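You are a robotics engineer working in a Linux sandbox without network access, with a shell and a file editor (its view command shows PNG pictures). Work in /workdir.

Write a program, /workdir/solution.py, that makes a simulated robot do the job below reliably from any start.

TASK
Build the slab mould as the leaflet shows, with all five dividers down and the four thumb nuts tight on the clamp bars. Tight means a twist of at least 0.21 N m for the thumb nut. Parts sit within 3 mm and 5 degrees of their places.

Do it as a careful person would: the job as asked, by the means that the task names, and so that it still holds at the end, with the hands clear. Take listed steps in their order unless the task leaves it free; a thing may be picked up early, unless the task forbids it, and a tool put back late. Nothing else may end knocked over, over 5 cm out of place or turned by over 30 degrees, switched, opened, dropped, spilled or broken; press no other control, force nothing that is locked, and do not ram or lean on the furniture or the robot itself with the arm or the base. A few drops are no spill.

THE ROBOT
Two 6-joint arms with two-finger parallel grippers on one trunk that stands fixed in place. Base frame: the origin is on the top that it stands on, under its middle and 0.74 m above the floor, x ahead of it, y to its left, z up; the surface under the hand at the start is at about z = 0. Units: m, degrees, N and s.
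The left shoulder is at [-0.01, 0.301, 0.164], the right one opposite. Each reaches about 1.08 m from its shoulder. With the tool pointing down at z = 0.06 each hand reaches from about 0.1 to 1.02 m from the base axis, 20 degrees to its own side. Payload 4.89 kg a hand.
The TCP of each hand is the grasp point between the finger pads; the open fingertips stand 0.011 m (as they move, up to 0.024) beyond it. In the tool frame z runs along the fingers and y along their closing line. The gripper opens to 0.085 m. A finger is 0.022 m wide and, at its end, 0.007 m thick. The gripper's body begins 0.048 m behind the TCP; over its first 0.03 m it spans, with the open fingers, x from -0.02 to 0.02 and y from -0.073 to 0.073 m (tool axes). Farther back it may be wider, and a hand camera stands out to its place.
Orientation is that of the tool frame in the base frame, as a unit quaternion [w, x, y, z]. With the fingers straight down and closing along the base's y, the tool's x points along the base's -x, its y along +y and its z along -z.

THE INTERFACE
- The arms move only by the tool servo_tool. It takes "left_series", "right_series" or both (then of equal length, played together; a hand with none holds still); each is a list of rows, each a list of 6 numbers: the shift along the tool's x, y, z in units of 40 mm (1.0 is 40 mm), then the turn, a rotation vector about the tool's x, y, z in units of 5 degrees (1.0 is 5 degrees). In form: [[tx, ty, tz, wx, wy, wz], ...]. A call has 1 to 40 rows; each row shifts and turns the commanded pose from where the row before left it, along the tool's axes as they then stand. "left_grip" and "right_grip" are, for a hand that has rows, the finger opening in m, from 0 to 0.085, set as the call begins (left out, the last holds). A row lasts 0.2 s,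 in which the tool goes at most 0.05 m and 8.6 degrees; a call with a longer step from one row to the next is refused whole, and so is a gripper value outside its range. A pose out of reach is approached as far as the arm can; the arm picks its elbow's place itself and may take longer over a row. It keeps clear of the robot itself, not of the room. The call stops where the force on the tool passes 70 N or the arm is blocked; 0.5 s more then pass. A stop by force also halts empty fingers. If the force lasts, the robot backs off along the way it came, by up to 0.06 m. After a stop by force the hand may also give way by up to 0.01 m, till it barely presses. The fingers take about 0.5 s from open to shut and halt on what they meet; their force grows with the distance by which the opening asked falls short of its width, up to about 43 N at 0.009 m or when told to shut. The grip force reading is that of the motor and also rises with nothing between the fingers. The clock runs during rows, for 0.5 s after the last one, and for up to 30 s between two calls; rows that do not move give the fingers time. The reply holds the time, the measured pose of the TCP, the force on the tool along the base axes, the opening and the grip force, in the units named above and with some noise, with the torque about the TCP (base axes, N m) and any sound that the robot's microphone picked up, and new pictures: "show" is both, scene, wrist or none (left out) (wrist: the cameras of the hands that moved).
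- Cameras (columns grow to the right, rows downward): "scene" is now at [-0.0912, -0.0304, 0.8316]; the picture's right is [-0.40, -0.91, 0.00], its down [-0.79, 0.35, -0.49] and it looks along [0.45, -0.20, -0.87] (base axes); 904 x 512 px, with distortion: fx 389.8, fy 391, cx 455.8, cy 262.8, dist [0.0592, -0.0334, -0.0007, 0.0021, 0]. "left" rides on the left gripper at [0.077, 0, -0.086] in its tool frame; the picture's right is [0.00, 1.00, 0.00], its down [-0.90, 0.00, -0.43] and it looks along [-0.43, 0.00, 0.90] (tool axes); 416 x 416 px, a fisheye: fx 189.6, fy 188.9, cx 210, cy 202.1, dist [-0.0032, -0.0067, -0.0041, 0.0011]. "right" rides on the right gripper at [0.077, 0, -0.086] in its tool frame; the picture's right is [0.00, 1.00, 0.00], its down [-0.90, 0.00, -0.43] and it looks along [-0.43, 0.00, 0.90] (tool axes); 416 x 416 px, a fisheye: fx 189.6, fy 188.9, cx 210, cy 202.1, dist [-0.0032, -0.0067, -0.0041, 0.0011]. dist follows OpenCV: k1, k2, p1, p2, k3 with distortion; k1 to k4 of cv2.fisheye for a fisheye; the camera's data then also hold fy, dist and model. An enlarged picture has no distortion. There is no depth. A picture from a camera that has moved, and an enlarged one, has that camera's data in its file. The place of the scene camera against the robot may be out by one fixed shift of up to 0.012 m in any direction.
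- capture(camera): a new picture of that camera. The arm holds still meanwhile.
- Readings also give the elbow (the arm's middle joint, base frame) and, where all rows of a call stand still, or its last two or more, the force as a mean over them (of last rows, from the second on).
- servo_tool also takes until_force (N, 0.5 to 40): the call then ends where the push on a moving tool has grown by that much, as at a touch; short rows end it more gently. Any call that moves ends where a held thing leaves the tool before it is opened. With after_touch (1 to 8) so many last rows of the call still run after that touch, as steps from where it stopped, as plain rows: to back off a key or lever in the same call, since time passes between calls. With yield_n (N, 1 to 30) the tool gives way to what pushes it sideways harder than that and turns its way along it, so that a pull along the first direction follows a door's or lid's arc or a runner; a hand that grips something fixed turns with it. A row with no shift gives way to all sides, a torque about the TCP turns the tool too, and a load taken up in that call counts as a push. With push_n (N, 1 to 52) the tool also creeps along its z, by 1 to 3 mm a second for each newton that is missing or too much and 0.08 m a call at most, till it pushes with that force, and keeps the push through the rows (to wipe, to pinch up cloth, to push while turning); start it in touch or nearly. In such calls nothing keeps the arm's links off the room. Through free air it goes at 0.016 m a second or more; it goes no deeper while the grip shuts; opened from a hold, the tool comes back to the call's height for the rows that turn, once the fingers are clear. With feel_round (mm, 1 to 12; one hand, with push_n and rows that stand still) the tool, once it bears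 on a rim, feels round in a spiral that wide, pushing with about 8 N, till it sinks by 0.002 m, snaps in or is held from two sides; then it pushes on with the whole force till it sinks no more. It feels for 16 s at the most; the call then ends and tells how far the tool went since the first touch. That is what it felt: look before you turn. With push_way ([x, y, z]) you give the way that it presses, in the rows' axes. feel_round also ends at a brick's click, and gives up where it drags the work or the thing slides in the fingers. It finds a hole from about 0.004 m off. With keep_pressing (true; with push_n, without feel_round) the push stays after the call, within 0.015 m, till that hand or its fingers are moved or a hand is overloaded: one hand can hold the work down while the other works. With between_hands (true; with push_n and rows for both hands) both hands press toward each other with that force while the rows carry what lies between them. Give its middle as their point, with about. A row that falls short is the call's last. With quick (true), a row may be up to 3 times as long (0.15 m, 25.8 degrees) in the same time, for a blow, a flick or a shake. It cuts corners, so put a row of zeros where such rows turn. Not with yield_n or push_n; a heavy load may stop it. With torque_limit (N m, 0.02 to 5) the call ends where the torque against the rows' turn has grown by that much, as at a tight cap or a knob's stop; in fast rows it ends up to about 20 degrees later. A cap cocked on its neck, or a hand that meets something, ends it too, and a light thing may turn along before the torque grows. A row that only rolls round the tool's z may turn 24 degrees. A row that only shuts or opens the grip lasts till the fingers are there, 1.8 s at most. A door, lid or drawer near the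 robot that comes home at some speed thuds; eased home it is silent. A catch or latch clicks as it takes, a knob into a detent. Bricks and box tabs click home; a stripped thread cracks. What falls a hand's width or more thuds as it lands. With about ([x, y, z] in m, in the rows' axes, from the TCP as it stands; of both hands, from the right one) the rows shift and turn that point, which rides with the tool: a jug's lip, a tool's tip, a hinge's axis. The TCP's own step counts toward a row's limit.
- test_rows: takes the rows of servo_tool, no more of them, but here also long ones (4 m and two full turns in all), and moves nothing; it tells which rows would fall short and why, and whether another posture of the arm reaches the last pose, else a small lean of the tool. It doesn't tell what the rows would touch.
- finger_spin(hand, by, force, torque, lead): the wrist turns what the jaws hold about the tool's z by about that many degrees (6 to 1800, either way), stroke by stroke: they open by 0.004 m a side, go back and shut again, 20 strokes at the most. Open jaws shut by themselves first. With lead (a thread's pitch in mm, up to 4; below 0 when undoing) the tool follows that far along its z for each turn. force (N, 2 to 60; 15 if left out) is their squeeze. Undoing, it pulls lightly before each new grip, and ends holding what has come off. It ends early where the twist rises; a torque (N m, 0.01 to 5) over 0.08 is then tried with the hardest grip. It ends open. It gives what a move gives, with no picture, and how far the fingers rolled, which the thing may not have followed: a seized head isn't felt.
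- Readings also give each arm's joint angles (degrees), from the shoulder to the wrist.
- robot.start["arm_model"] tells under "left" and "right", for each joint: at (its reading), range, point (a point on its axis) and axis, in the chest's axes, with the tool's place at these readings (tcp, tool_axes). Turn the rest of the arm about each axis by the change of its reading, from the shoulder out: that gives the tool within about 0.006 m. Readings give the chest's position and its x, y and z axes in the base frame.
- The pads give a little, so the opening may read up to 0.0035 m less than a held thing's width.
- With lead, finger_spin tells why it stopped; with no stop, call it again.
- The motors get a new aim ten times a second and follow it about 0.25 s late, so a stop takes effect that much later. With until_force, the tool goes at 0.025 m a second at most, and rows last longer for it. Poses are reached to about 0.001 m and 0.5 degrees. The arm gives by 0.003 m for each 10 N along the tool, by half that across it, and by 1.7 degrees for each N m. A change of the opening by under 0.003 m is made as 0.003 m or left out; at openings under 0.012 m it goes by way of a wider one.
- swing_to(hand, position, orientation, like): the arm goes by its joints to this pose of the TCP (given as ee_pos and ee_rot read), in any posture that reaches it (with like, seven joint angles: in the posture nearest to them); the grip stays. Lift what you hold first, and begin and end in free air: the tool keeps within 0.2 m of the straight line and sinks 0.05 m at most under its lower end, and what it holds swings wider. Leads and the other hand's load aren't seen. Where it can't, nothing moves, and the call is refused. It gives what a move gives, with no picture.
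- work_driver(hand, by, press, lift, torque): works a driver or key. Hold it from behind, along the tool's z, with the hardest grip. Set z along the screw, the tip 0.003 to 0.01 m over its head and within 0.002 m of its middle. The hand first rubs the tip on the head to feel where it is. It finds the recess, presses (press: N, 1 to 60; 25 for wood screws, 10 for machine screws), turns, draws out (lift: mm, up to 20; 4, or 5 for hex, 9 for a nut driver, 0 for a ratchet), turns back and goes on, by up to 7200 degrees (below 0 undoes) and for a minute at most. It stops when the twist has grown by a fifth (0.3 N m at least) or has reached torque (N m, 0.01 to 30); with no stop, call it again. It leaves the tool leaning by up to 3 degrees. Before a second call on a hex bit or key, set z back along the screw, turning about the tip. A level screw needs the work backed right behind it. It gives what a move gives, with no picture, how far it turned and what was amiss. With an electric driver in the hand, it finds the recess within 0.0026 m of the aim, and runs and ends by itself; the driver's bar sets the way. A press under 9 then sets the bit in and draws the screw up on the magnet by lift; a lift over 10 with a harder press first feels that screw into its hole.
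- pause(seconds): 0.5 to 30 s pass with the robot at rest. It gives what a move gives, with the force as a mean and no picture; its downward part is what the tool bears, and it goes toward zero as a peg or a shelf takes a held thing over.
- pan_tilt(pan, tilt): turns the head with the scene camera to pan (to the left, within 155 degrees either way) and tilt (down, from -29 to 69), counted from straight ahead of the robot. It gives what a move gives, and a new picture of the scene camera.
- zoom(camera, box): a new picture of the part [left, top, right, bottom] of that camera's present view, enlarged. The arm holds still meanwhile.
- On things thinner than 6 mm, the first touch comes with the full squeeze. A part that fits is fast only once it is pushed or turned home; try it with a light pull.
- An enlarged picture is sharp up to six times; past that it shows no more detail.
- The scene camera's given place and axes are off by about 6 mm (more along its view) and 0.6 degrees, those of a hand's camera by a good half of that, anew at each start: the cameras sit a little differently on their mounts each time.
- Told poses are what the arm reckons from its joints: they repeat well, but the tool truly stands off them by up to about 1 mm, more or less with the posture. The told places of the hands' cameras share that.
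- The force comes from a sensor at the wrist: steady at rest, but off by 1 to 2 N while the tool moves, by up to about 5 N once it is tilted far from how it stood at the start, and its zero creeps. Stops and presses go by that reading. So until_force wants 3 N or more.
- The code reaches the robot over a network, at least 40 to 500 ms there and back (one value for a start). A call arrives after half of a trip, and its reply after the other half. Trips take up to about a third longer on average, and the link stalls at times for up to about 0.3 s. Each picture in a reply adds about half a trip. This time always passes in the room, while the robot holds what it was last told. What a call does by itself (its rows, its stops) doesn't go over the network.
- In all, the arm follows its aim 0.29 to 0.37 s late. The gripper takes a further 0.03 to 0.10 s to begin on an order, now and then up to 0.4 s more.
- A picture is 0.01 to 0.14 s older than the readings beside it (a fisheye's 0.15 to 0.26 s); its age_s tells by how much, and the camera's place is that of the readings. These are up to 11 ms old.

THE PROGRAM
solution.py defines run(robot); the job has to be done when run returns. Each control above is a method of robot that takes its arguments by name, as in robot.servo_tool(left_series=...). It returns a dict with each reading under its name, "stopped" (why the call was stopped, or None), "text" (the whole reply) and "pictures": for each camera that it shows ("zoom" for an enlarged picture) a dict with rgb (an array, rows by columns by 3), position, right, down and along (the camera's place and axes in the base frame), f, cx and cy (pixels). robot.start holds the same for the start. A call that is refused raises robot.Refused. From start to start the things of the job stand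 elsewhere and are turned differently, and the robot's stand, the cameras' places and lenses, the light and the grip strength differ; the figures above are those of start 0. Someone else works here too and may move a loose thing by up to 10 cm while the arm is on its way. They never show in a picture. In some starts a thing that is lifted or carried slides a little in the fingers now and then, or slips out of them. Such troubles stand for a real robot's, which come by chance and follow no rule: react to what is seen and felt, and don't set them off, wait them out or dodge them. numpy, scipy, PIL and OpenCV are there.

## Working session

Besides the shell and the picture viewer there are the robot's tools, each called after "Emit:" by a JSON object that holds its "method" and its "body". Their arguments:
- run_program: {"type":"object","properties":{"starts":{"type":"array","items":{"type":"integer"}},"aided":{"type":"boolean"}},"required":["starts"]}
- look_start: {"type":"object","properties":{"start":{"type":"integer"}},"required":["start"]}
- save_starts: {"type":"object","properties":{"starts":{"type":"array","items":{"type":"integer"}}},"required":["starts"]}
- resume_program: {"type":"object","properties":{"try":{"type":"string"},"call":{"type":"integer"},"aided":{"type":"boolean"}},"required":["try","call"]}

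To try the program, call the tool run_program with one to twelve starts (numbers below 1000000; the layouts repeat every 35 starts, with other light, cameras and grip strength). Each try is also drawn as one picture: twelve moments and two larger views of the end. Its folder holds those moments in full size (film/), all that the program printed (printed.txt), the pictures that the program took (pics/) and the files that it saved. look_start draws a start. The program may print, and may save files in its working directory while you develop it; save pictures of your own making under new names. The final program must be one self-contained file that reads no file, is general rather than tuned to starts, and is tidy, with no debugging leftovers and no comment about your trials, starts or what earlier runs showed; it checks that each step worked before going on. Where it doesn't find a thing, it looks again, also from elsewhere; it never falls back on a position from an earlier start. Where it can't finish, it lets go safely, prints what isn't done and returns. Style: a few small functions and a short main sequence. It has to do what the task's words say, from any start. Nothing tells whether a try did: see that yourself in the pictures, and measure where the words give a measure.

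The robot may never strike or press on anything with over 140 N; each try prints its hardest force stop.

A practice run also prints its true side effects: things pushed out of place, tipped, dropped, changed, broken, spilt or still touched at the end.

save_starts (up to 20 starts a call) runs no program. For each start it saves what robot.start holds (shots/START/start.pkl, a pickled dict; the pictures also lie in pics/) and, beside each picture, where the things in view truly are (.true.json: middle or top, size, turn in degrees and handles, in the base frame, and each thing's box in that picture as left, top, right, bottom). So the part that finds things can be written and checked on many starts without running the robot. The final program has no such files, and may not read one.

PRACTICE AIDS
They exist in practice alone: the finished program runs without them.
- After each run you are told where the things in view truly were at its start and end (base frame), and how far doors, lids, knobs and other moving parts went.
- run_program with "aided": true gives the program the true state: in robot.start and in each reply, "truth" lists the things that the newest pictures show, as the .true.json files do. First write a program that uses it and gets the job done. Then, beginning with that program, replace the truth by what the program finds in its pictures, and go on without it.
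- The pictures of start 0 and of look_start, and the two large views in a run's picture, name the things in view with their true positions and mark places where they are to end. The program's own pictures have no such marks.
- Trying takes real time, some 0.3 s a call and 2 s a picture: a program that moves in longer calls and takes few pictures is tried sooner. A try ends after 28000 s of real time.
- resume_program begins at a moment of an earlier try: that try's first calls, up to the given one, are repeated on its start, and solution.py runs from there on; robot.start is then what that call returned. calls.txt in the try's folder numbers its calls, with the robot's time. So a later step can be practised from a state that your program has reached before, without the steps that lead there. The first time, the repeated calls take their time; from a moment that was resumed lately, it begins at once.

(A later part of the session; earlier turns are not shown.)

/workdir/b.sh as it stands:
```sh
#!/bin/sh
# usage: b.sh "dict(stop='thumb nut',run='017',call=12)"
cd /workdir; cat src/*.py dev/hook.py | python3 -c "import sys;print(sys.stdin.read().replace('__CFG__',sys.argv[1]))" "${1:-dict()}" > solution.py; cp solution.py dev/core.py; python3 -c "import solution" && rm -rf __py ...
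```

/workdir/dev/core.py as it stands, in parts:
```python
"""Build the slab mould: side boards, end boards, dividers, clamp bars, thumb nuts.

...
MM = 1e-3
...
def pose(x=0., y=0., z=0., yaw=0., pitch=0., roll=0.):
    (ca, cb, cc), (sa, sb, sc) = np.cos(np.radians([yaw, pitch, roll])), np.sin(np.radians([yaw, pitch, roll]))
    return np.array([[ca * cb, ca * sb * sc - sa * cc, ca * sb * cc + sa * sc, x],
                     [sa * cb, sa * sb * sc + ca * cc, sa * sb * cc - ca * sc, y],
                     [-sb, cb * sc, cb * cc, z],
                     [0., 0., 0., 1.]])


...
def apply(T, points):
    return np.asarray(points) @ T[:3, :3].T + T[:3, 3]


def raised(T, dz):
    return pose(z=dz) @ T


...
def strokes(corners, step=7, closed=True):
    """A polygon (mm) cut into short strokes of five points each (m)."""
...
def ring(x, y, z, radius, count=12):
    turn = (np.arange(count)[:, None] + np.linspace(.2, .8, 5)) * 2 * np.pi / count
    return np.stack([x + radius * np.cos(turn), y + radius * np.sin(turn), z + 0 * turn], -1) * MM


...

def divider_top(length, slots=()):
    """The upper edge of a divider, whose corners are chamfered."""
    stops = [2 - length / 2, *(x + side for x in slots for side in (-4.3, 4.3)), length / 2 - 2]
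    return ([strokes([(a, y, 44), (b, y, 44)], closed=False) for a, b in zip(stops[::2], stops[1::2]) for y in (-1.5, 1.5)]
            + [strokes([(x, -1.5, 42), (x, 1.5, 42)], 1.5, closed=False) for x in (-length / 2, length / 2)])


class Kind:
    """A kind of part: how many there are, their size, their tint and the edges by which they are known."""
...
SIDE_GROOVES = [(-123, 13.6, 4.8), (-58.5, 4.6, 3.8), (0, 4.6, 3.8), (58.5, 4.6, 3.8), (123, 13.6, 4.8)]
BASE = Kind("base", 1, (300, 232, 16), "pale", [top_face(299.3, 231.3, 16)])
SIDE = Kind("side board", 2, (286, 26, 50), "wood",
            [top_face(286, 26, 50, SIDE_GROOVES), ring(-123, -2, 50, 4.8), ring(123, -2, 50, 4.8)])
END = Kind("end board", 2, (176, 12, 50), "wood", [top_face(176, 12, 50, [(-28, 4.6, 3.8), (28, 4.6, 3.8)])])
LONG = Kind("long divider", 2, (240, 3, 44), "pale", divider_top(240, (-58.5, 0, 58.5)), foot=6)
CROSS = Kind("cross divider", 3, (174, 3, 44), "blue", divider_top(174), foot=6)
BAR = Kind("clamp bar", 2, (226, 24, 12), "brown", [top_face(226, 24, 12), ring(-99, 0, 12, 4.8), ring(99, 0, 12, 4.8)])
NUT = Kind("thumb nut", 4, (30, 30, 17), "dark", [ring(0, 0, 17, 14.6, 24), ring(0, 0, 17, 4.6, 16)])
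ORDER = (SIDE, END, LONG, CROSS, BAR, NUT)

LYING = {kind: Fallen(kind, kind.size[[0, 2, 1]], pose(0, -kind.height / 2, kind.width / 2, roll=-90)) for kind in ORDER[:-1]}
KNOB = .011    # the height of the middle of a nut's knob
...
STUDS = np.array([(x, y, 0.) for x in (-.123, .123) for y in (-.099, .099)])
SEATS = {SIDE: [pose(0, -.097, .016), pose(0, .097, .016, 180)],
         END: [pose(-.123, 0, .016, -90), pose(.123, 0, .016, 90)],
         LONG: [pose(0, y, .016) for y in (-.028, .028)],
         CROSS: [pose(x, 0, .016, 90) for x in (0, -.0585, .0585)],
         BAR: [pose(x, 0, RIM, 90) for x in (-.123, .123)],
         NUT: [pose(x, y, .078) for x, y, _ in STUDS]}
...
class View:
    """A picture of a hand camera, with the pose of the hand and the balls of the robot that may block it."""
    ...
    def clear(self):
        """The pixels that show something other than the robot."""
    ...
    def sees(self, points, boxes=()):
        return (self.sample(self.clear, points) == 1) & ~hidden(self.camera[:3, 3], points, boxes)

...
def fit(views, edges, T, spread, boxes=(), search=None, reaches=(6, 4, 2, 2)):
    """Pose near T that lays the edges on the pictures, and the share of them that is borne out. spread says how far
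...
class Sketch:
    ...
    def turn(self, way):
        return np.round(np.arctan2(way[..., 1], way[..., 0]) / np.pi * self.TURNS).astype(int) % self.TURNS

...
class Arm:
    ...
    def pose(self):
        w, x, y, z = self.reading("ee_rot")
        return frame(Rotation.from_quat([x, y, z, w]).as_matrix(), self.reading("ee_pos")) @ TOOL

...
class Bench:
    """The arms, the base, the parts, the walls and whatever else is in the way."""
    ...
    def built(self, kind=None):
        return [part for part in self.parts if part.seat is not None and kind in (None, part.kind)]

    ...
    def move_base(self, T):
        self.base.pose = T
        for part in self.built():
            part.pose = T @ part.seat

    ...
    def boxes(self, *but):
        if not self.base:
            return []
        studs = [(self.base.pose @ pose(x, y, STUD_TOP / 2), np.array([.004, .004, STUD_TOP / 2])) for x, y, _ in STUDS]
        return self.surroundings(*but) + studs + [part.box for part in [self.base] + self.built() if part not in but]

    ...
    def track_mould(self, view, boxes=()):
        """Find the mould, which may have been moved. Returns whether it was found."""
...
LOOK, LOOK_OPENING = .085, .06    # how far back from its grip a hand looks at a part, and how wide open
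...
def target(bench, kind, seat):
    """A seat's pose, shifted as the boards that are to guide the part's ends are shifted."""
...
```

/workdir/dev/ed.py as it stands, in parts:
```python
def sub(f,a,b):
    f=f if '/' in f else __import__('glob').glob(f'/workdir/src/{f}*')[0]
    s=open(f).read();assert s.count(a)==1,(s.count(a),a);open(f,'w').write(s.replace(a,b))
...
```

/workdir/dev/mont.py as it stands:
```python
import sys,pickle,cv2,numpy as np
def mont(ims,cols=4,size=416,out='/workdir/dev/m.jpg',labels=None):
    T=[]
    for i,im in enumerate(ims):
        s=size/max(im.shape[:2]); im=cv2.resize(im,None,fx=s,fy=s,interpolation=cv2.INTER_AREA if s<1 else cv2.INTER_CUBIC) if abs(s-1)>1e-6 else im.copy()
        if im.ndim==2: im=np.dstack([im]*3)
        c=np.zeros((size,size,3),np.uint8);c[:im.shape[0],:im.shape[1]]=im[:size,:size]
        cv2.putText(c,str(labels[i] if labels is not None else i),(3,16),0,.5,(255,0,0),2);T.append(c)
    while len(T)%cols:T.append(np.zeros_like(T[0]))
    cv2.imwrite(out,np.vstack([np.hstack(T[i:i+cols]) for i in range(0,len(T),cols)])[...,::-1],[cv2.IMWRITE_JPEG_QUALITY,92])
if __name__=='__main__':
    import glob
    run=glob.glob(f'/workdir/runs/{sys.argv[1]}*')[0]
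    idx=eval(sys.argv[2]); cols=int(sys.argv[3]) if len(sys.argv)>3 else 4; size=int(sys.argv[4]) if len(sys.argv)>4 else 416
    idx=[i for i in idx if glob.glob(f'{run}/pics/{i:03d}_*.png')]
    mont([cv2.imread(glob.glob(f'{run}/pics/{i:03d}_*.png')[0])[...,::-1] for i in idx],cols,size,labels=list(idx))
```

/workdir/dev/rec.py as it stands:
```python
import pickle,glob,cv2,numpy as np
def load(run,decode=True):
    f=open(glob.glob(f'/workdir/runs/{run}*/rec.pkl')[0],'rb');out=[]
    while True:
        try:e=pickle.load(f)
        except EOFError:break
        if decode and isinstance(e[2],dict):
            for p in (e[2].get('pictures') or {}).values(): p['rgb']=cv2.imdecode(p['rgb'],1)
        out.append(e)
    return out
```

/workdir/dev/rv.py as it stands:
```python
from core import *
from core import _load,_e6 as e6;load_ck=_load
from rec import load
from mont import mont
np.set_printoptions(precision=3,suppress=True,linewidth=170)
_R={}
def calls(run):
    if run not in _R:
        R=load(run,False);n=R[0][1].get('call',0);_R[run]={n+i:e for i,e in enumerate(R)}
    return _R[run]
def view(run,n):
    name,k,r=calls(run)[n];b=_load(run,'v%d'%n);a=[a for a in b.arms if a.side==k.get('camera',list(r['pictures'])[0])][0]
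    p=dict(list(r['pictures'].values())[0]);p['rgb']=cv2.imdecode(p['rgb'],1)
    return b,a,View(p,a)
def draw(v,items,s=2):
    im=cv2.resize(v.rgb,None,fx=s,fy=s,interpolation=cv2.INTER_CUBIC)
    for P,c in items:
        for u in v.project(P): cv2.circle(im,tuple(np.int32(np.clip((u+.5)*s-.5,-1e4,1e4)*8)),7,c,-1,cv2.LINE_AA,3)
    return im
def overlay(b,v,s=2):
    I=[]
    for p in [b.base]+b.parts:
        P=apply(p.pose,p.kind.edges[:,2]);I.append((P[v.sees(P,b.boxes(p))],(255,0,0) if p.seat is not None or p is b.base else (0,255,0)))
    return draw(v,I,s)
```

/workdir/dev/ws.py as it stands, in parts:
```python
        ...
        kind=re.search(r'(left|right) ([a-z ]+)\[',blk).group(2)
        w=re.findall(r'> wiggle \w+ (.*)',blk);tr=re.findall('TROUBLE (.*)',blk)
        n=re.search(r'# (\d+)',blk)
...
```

```bash
cd /workdir/dev && cat > g1.py <<'E'
from rv import *
I=[]
for r,n in (('037_start44',122),('037_start44',126),('039_start44',126),('037_start44',128),('039_start44',128),('037_start44',132)):
    b,a,v=view(r,n)
    I.append(draw(v,[],4)[280:1400,680:1000])
im=np.hstack(I)
for y in range(0,1120,40): im[y,::4]=(255,0,0)
cv2.imwrite('m.jpg',im[...,::-1])
E
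python3 g1.py
```

```text
(no output)
```

View /workdir/dev/m.jpg

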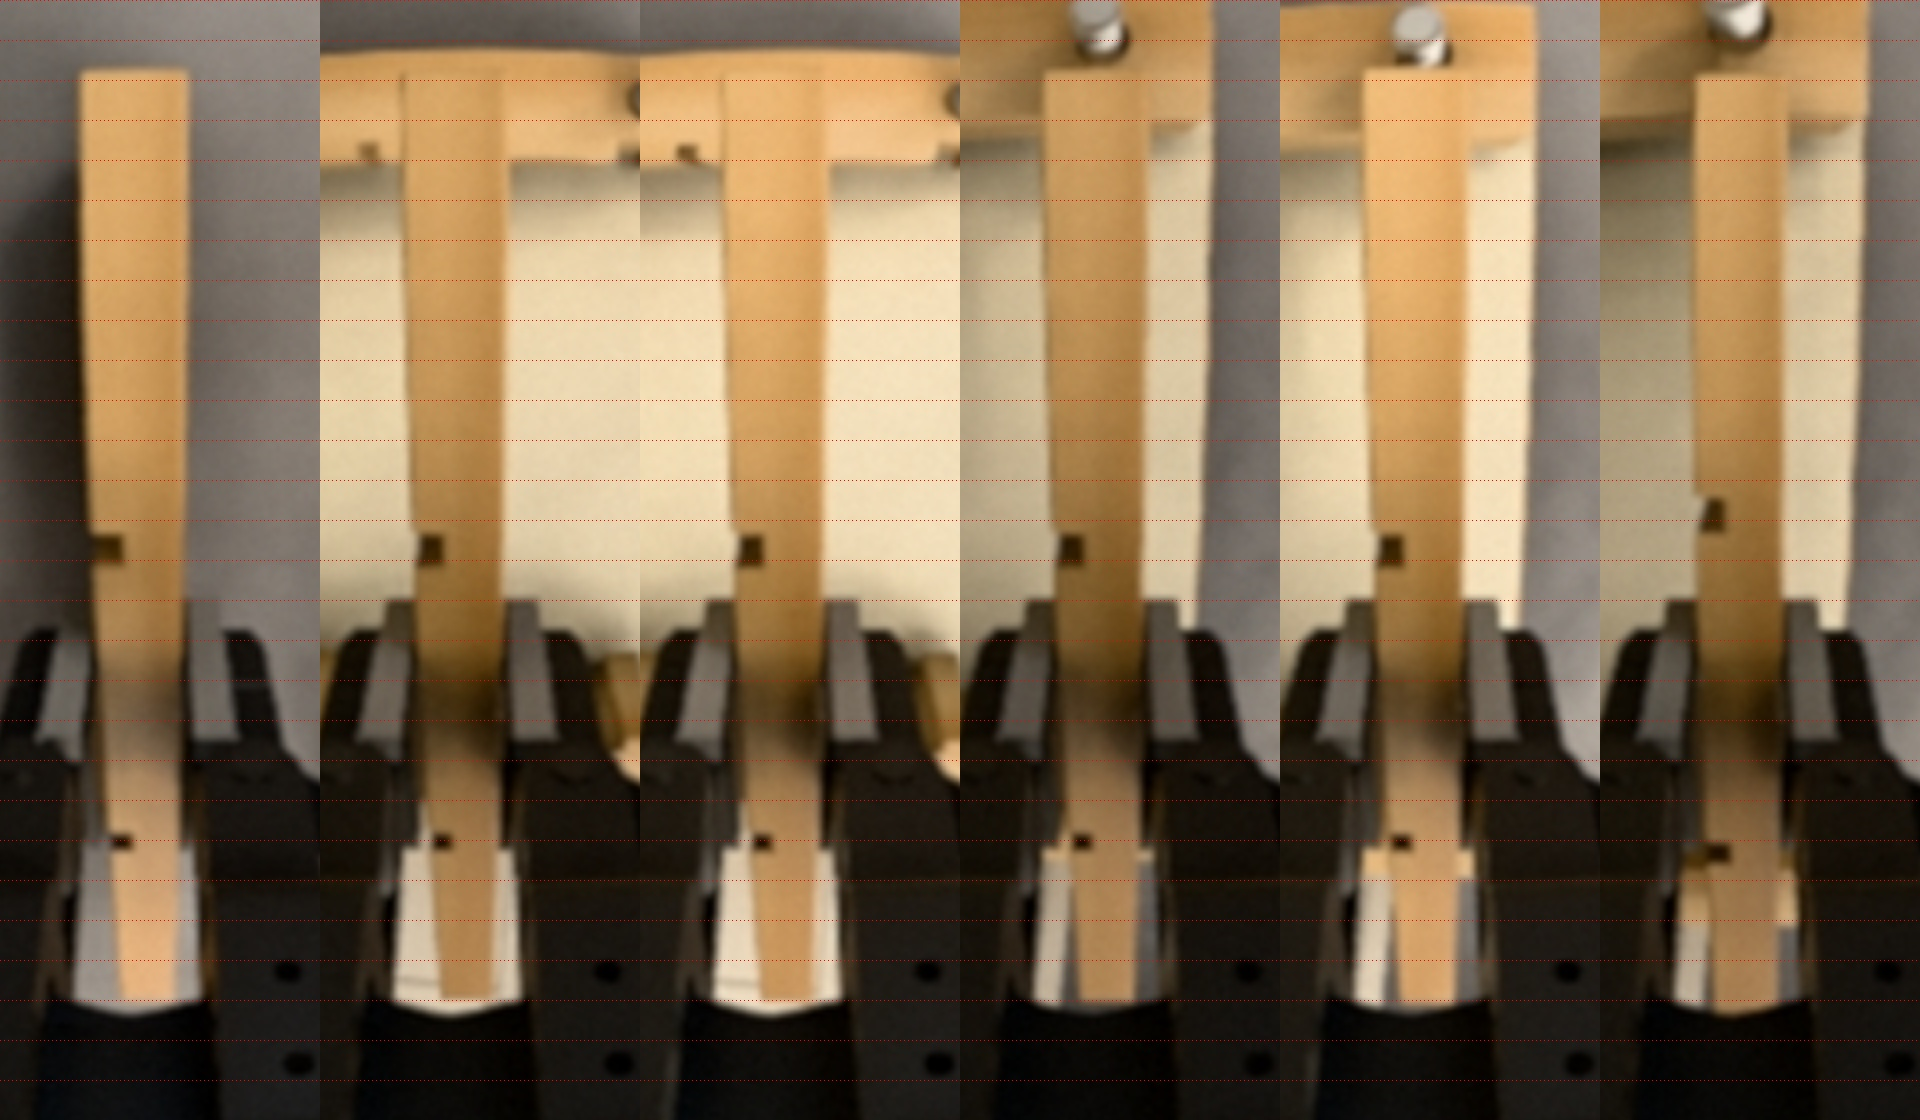

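```bash
cd /workdir/dev && cat rec.py ed.py; cat > tb.py <<'E'
# test bed: collect (bench, view) for each insertion: pinch view, line-up view, later views, previous free view
from rv import *
import glob,re,pickle,io,zlib,sys,core
def cks(run):
    f=open(glob.glob(f'/workdir/runs/{run}/ck.pkl')[0],'rb');D={}
    while True:
        try: t,d=pickle.load(f)
        except Exception: return D
        if t[0]=='v': D[int(t[1:])]=d
def unp(d):
    u=pickle.Unpickler(io.BytesIO(zlib.decompress(d)));u.persistent_load=lambda n:None if n in('robot','big') else eval(n,core._G);return u.load()
def mk(e):
    d,side,p,r=e;b=unp(d);b.readings.update(r);a=[a for a in b.arms if a.side==side][0];p=dict(p);p['rgb']=cv2.imdecode(p['rgb'],1)
    return b,a,View(p,a)
def collect(run):
    C=calls(run);D=cks(run);t=open(f'/workdir/runs/{run}/o.txt').read();out=[]
    def ent(n):
        name,k,r=C[n];return D[n],k.get('camera',list(r['pictures'])[0]),list(r['pictures'].values())[0],{a:b for a,b in r.items() if a not in('pictures','text')}
    pos=[m.start() for m in re.finditer('> build_in',t)]
    for p in pos:
        blk=t[p:].split('=====')[0];kind=re.search(r'(left|right) ([a-z ]+)\[',blk).group(2)
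        before=[int(x) for x in re.findall(r'# (\d+) t\d+ . 1 LOOK',t[:p])][-2:]
        free=[int(x) for x in re.findall(r'# (\d+) t\d+ . 1 LOOK.*\n +mould',t[:p])][-1:]
        ns=[int(x) for x in re.findall(r'# (\d+) (?:t\d+ . 1 LOOK|zoom)',blk)]
        if not ns or run=='037_start69' and 420<ns[0]<930: continue
        out.append(dict(run=run,kind=kind,n=ns[0],text=blk,free=ent(free[0]) if free else None,nfree=free,straddle=ent(before[0]),pinch=ent(before[1]),views={n:ent(n) for n in ns}))
    import rv;rv._R.clear()
    return out
if __name__=='__main__':
    runs=[d.split('/')[-1] for pre in sys.argv[2:] for d in sorted(glob.glob(f'/workdir/runs/{pre}*'))]
    pickle.dump([e for r in runs for e in collect(r)],open(sys.argv[1],'wb'))
E
cd /workdir; ./b.sh; cd dev; time python3 tb.py tb1.pkl 035 036 037; ls -la tb1.pkl; df -h /workdir | tail -1
```

```text
import pickle,glob,cv2,numpy as np
def load(run,decode=True):
    f=open(glob.glob(f'/workdir/runs/{run}*/rec.pkl')[0],'rb');out=[]
    while True:
        try:e=pickle.load(f)
        except EOFError:break
        if decode and isinstance(e[2],dict):
            for p in (e[2].get('pictures') or {}).values(): p['rgb']=cv2.imdecode(p['rgb'],1)
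        out.append(e)
    return out
def sub(f,a,b):
    f=f if '/' in f else __import__('glob').glob(f'/workdir/src/{f}*')[0]
    s=open(f).read();assert s.count(a)==1,(s.count(a),a);open(f,'w').write(s.replace(a,b))
def cut(f,a,b,new):
    f=f if '/' in f else __import__('glob').glob(f'/workdir/src/{f}*')[0]
    s=open(f).read();assert s.count(a)==1,(s.count(a),a);i=s.index(a);j=s.index(b,i+1) if b else len(s);open(f,'w').write(s[:i]+new+s[j:])
-rw-r--r-- 1 agent agent 433395140 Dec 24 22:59 tb1.pkl
/dev/vda        252G  8.0G   74G  10% /
real	0m6.547s
user	0m1.430s
sys	0m2.431s
```

```bash
cd /workdir && cp -r src src_bak3 && cd dev && python3 - <<'E'
from ed import *
sub('10','''def divider_top(''','''def inner_face(length, width, grooves):
    """The edges of a board's grooves and of its foot, on its +y side."""
    y, walls = width / 2, [at + s * wide / 2 for at, wide, _ in grooves for s in (-1, 1)]
    return np.concatenate([strokes([(x, y, 0), (x, y, 50)], 10, False) for x in walls]
                          + [strokes([(-length / 2, y, 0), (length / 2, y, 0)], 14, False)])


def divider_top(''')
sub('10','''BASE = Kind(''','''END_GROOVES = [(-28, 4.6, 3.8), (28, 4.6, 3.8)]
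BASE = Kind(''')
sub('10','[(-28, 4.6, 3.8), (28, 4.6, 3.8)])])','END_GROOVES)])')
sub('10','''ORDER = (SIDE, END, LONG, CROSS, BAR, NUT)
''','''ORDER = (SIDE, END, LONG, CROSS, BAR, NUT)
MARKS = {SIDE: np.r_[SIDE.edges, inner_face(286, 26, SIDE_GROOVES)], END: np.r_[END.edges, inner_face(176, 12, END_GROOVES)]}
''')
E
cd ..; ./b.sh; cd dev; cat > g2.py <<'E'
from tb import *
TB=pickle.load(open('tb1.pkl','rb'))
TOPS=np.concatenate([ring(x/MM,y/MM,92,3.4,8) for x,y,_ in STUDS])
I=[];L=[]
for e in TB:
    if (e['run'],e['n']) in (('037_start69',296),('037_start44',126),('036_start45',264),('037_start102',352),('037_start70',362),('037_start80',445)) or 0:
        b,a,v=mk(e['views'][e['n']]);a.held.pose=v.hand@a.hold
        b.track_mould(v,[a.held.box]);it=[]
        for P in [apply(p.pose,MARKS.get(p.kind,p.kind.edges)[:,2]) for p in [b.base]+b.built()]+[apply(b.base.pose,TOPS[:,2])]:
            it.append((P[v.sees(P,b.boxes()+[a.held.box])],(255,0,0)))
        I.append(draw(v,it,3)[60:1060,120:1120]);L.append(e['run']+' %d'%e['n'])
mont(I[:4],2,1000,labels=L);print(L)
E
python3 g2.py
```

```text
['036_start45 264', '037_start102 352', '037_start44 126', '037_start69 296', '037_start70 362', '037_start80 445']
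```

View /workdir/dev/m.jpg

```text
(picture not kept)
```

```bash
cd /workdir/dev && cat > g3.py <<'E'
from tb import *
TB=pickle.load(open('tb1.pkl','rb'))
TOPS=np.concatenate([ring(x/MM,y/MM,92,3.4,8) for x,y,_ in STUDS])
def marks(view,p):
    return MARKS[p.kind] if p.kind in MARKS and (inv(p.pose)@view.camera)[1,3]>.05 else p.kind.edges
def mm2(self,view,boxes=(),doubt=0.):
    edges = np.concatenate([BASE.edges,TOPS] + [apply(part.seat, marks(view,part)) for part in self.built()])
    T, share = fit([view], edges, self.base.pose, dict(x=.005, y=.005, z=.0005, yaw=2), self.boxes() + list(boxes),
                   dict(x=doubt, y=doubt, yaw=300 * doubt) if doubt else None)
    if share > .7:
        self.move_base(T)
        for part in self.built(SIDE) + self.built(END) + self.built(LONG):
            S, good = fit([view], marks(view,part), part.pose, dict(x=.001, y=.001, yaw=.25), self.boxes() + list(boxes), dict(x=.004,y=.0015))
            if good > .7:
                part.seat = inv(T) @ S
        self.move_base(raised(T, -T[2, 3]))
    SH.append(share)
    return share
old=Bench.measure_mould;SH=[]
def run1(fs,kinds=('end board','long divider','cross divider'),show=True):
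  R=[]
  for e in TB:
    if e['kind'] not in kinds: continue
    m=re.search(r'# (\d+) t\d+ . 1 LOOK.*\n(?: +[a-z].*\n)*.*until_force=6',e['text'])
    if not m: continue
    ho=[float(x) for x in re.search(r'hold \[(.*)\]',e['text']).group(1).replace('|','').split()];hold=pose(*np.array(ho[:3])*MM,*ho[3:])
    _,_,vl=mk(e['views'][int(m.group(1))]);P=vl.hand@hold
    w=[x for x in re.findall(r'> wiggle \w+ (.*)',e['text']) if len(x.split())==3]
    sl,tu=map(int,re.search(r'slot(\d) turn(\d+)',e['text']).groups());o=[]
    for f in fs:
        Bench.measure_mould=f
        b,a,v=mk(e['views'][e['n']]);a.held.pose=v.hand@hold;k=a.held.kind
        b.track_mould(v,[a.held.box]);T=target(b,k,SEATS[k][sl]@pose(yaw=tu))
        s=np.sign(hold[0,0]);E=np.array([(-s*k.length/2,0,0),(s*k.length/2,0,0)]);d=(apply(inv(T)@P,E)-E)/MM*s
        o.append([d[0,0],d[0,1],d[1,1]])
    R.append((e['kind'][:5],len(w),e['run'][:3]+'/'+e['run'][9:]+'@%d'%e['n'],np.array(o),SH[-1] if SH else 0))
  for r in sorted(R,key=lambda r:r[:2]):
    if show: print(r[0],r[1],'%-12s'%r[2],' | '.join('%5.1f %5.1f %5.1f'%tuple(x) for x in r[3]),'%.2f'%r[4])
  for k in ('end b','long ','cross'):
    A=np.array([r[3] for r in R if r[0]==k and r[1]==0]);
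    if len(A): print(k,len(A),'rms',np.sqrt((A**2).mean(0)).round(2).tolist(),'mean',A.mean(0).round(2).tolist())
if __name__=='__main__': run1([old,mm2])
E
time python3 g3.py
```

```text
cross 0 035/20@340    -0.3  -0.1  -0.1 |  -0.2  -0.1   0.0 0.95
cross 0 035/20@390    -0.2  -0.0  -0.3 |  -0.2  -0.1  -0.1 0.96
cross 0 036/36@280     0.1  -0.0  -0.3 |   0.1  -0.1  -0.0 0.94
cross 0 036/36@306    -0.0  -0.1   0.8 |  -0.0  -0.1   0.9 0.94
cross 0 036/38@221    -0.2  -0.2   0.2 |  -0.1  -0.4   0.4 0.96
cross 0 036/38@250     0.2  -0.4  -0.6 |   0.2  -0.4  -0.4 0.90
cross 0 036/38@276    -0.3   0.1  -0.1 |  -0.2   0.1   0.0 0.90
cross 0 036/41@272     0.4   0.0   0.0 |   0.6   0.1   0.5 0.86
cross 0 036/41@301     0.6   0.1  -0.0 |   0.6   0.1   0.1 0.84
cross 0 036/45@308     0.3  -0.2  -0.4 |   0.4  -0.1  -0.2 0.93
cross 0 036/45@336     0.3   0.3   0.6 |   0.3   0.3   0.5 0.95
cross 0 036/67@277     0.7   0.2  -0.0 |   0.7   0.2  -0.1 0.94
cross 0 036/67@333     0.1  -0.2  -0.1 |  -0.1  -0.2  -0.2 0.93
cross 0 037/102@384   -0.5  -0.1   0.3 |  -0.5  -0.1   0.6 0.90
cross 0 037/44@990    -0.1   0.6   0.3 |  -0.1   0.5   0.5 0.93
cross 0 037/44@1018    0.0  -0.2  -0.0 |   0.1  -0.2   0.0 0.90
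cross 0 037/49@239    -0.5  -0.2  -0.2 |  -0.5  -0.3  -0.2 0.89
cross 0 037/49@265     0.2  -0.3   0.1 |   0.3  -0.3   0.1 0.92
cross 0 037/49@293    -0.4  -0.7  -0.2 |  -0.3  -0.7  -0.2 0.93
cross 0 037/50@240     0.0   0.6   0.4 |   0.2   0.6   0.1 0.95
cross 0 037/50@267    -0.3  -0.3   0.0 |  -0.3  -0.2  -0.0 0.93
cross 0 037/50@295     0.1   0.4  -0.1 |   0.1   0.3  -0.2 0.95
cross 0 037/56@351    -0.3  -0.0  -0.6 |  -0.2  -0.1  -0.3 0.97
cross 0 037/56@377    -0.2  -0.6  -0.3 |  -0.2  -0.6  -0.3 0.97
cross 0 037/56@405     0.1   0.4  -0.2 |   0.2   0.4  -0.2 0.97
cross 0 037/58@335     0.2  -0.1   0.3 |   0.4  -0.2   0.4 0.91
cross 0 037/58@363     0.0   0.3   0.0 |   0.1   0.3   0.2 0.92
cross 0 037/61@431    -0.3   0.5  -0.2 |  -0.3   0.5  -0.1 0.87
cross 0 037/61@457     0.2  -0.2  -0.0 |   0.1  -0.2  -0.4 0.90
cross 0 037/61@483     0.5   0.1   0.1 |   0.5   0.1  -0.1 0.88
cross 0 037/70@277    -0.4   0.2   0.0 |  -0.4   0.1   0.0 0.90
cross 0 037/70@305    -0.0   0.2   0.1 |  -0.1   0.2   0.1 0.92
cross 0 037/80@254     0.2  -0.3  -0.3 |   0.2  -0.4  -0.2 0.97
cross 0 037/80@280     0.3  -0.3   0.3 |   0.3  -0.3   0.5 0.96
cross 0 037/80@306     0.1   0.1  -0.3 |   0.1   0.0   0.1 0.97
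cross 1 036/36@250    -0.2   0.2  -0.3 |  -0.3   0.2  -0.1 0.90
cross 1 036/41@238    -0.1   0.6   0.2 |   0.0   0.5  -0.0 0.89
cross 1 036/67@303    -0.0   0.5   0.1 |  -0.0   0.5   0.3 0.91
cross 1 037/102@322    0.4  -0.2   0.1 |   0.4  -0.2  -0.2 0.94
cross 1 037/58@391    -0.1  -0.4  -0.5 |  -0.2  -0.4  -0.3 0.94
cross 1 037/69@1066   -0.0  -0.8  -0.5 |  -0.0  -0.8  -0.5 0.89
cross 1 037/70@246    -0.3   0.3   0.2 |  -0.3   0.2   0.2 0.88
cross 2 035/20@416    -0.6   0.0   0.6 |  -0.5   0.0   0.7 0.96
cross 2 036/45@264     0.3  -0.3   0.3 |   0.3  -0.4   0.6 0.89
cross 2 037/102@352    0.3   0.3   0.1 |   0.3   0.3   1.0 0.93
cross 2 037/44@960    -0.1  -0.5  -0.7 |  -0.1  -0.5  -0.6 0.89
end b 0 036/36@129    -0.6  -0.4   0.3 |  -0.7  -0.5  -0.1 0.98
end b 0 036/36@153     0.0  -0.6  -0.5 |   0.0  -0.6   0.0 0.97
end b 0 036/38@92     -0.1   0.2   0.7 |   0.0   0.2   1.2 0.94
end b 0 036/38@117    -0.3  -0.3  -0.0 |  -0.4  -0.3  -0.4 0.89
end b 0 036/41@141     0.5  -0.4  -0.5 |   0.5  -0.4  -0.1 0.91
end b 0 036/45@136    -0.2   0.2   0.6 |  -0.1   0.1   1.0 0.94
end b 0 036/45@162    -0.1   0.2   0.4 |  -0.2   0.2  -0.2 0.95
end b 0 036/67@109     0.5  -0.1  -0.2 |   0.8  -0.1   0.1 0.89
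end b 0 036/67@134    -0.3   0.7  -0.0 |  -0.1   0.7  -1.4 0.88
end b 0 037/102@137   -0.3   0.5  -0.0 |  -0.1   0.5   0.6 0.97
end b 0 037/102@161    0.0   0.5   0.5 |   0.3   0.5   0.4 0.99
end b 0 037/44@126     0.8  -0.2   0.3 |   0.8  -0.3   0.5 0.93
end b 0 037/44@206     0.2   0.5  -0.1 |   0.3   0.4  -0.1 0.86
end b 0 037/44@863     0.4   0.1  -0.3 |   0.4   0.1  -0.1 0.88
end b 0 037/49@112     0.6   0.2  -0.0 |   0.5   0.1  -0.4 0.91
end b 0 037/49@137    -0.3  -0.2   0.8 |  -0.7  -0.2   0.5 0.95
end b 0 037/50@118    -0.0   1.0   0.3 |  -0.0   0.9  -0.4 0.94
end b 0 037/50@143    -0.5   0.3  -0.4 |  -0.6   0.3   0.5 0.94
end b 0 037/56@224    -0.2   0.5  -0.1 |  -0.1   0.5  -0.4 0.94
end b 0 037/56@248    -0.6   0.4  -0.3 |  -0.5   0.3  -0.1 0.95
end b 0 037/58@122    -0.5  -0.4  -0.3 |  -0.6  -0.4   0.8 0.96
end b 0 037/58@148     0.4  -0.3   0.4 |   0.3  -0.3   0.1 0.97
end b 0 037/61@165     0.7  -0.8  -0.3 |   0.5  -0.8   0.5 0.87
end b 0 037/61@193     0.4   0.2   0.7 |   0.2   0.1   0.9 0.86
end b 0 037/69@119    -0.6   0.2  -0.3 |  -0.6   0.1   0.4 0.97
end b 0 037/70@130     0.2   0.2   0.6 |   0.6   0.1   0.7 0.92
end b 0 037/70@154     0.1  -0.3  -0.4 |   0.1  -0.3  -0.9 0.92
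end b 0 037/80@112    -0.2   0.3  -0.1 |  -0.2   0.3  -0.0 0.97
end b 0 037/80@154     0.0  -0.5  -0.8 |   0.2  -0.5  -1.1 0.96
end b 1 036/41@112    -0.3  -0.1   0.5 |  -0.0  -0.1   0.1 0.90
end b 2 037/69@296    -0.3  -0.4  -0.3 |  -0.0  -0.5   2.8 0.89
end b 2 037/69@323     0.5   0.3   0.4 |   0.6   0.3   3.5 0.93
end b 2 037/69@352    -0.4   0.2  -0.5 |  -0.2   0.2   2.3 0.92
end b 2 037/69@379     0.4   0.6   0.0 |   0.6   0.6   3.1 0.92
end b 2 037/69@406     0.1  -0.3  -0.2 |   0.4  -0.3   3.0 0.88
end b 2 037/69@943    -0.2   0.4  -0.3 |   0.0   0.4   1.8 0.90
long  0 035/20@278     0.5  -0.3  -0.7 |   0.4  -0.3  -0.7 0.94
long  0 035/20@312    -0.1   0.2   0.0 |  -0.1  -0.1   0.0 0.92
long  0 036/36@222    -0.3  -0.5   0.2 |  -0.1  -0.4   0.2 0.92
long  0 036/38@153     0.2   0.8   0.2 |   0.2  -0.2  -0.5 0.84
long  0 036/41@173     0.6  -0.7   0.5 |   0.6  -0.6   0.6 0.93
long  0 036/41@210    -0.6  -0.6   0.1 |  -0.5  -0.6   0.1 0.93
long  0 036/45@194    -0.5   0.4  -0.6 |  -0.4   0.5  -0.9 0.91
long  0 036/67@215    -0.6  -0.0  -0.8 |  -0.8   0.1  -0.9 0.94
long  0 036/67@249    -0.5   0.2  -0.8 |  -0.5   0.3  -0.8 0.90
long  0 037/102@232    0.5  -0.3  -0.5 |   0.6  -0.3  -0.4 0.94
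long  0 037/44@896    -0.8   0.5  -0.2 |  -0.7   0.6  -0.3 0.89
long  0 037/49@169    -0.2   0.2   0.6 |  -0.0   0.2   0.2 0.92
long  0 037/50@176    -0.5  -0.3   0.6 |  -0.7  -0.2   0.5 0.95
long  0 037/50@214    -0.0   0.1  -0.5 |   0.1   0.2  -0.5 0.95
long  0 037/56@282     0.2  -0.5  -0.3 |   0.3  -0.4  -0.3 0.91
long  0 037/58@248     0.0  -0.7  -0.1 |  -0.1  -0.7  -0.2 0.95
long  0 037/58@291    -0.2  -0.1  -0.6 |  -0.1  -0.2  -0.6 0.94
long  0 037/61@326    -0.1  -0.2  -0.6 |  -0.3  -0.1  -0.5 0.88
long  0 037/69@980    -0.7  -0.5   0.1 |  -0.7  -0.6   0.1 0.92
long  0 037/70@186    -0.8  -0.3  -0.2 |  -0.7  -0.3  -0.3 0.93
long  0 037/70@220    -0.0   0.3  -0.5 |   0.4   0.2  -0.8 0.87
long  0 037/80@188    -0.0   0.0   0.1 |   0.2   0.0  -0.1 0.94
long  0 037/80@226    -0.7  -0.0   0.5 |  -0.5   0.0   0.0 0.93
long  1 036/36@186     0.4  -0.7   0.1 |   0.4  -0.6   0.2 0.92
long  1 036/45@230     0.0   0.1   0.3 |   0.1   0.1   0.2 0.88
long  1 037/102@294   -0.1   0.4  -0.6 |   0.2   0.4  -0.5 0.96
long  1 037/49@210    -0.3  -0.1   0.8 |  -0.3  -0.1   0.8 0.90
long  1 037/56@319    -0.2  -0.2   0.1 |  -0.1   0.5   1.4 0.94
long  1 037/61@403     0.4  -0.0   1.0 |   0.5   0.0   1.4 0.92
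long  1 037/69@1017    0.2   0.6   0.2 |   0.2   0.8   0.2 0.92
long  2 036/38@190    -0.6   0.2   0.7 |  -1.0   0.4  -0.2 0.81
long  2 037/44@930     0.4  -0.7  -0.2 |   0.6  -0.9  -0.2 0.92
long  2 037/61@288    -0.1   0.4  -0.5 |  -0.4   0.5  -0.6 0.89
end b 29 rms [[0.4, 0.41, 0.42], [0.44, 0.41, 0.61]] mean [[-0.01, 0.05, 0.04], [0.03, 0.03, 0.09]]
long  23 rms [[0.46, 0.4, 0.46], [0.46, 0.37, 0.5]] mean [[-0.2, -0.1, -0.15], [-0.16, -0.13, -0.27]]
cross 35 rms [[0.3, 0.31, 0.29], [0.31, 0.31, 0.31]] mean [[0.02, -0.01, -0.03], [0.04, -0.03, 0.05]]
real	0m15.127s
user	0m12.587s
sys	0m0.432s
```

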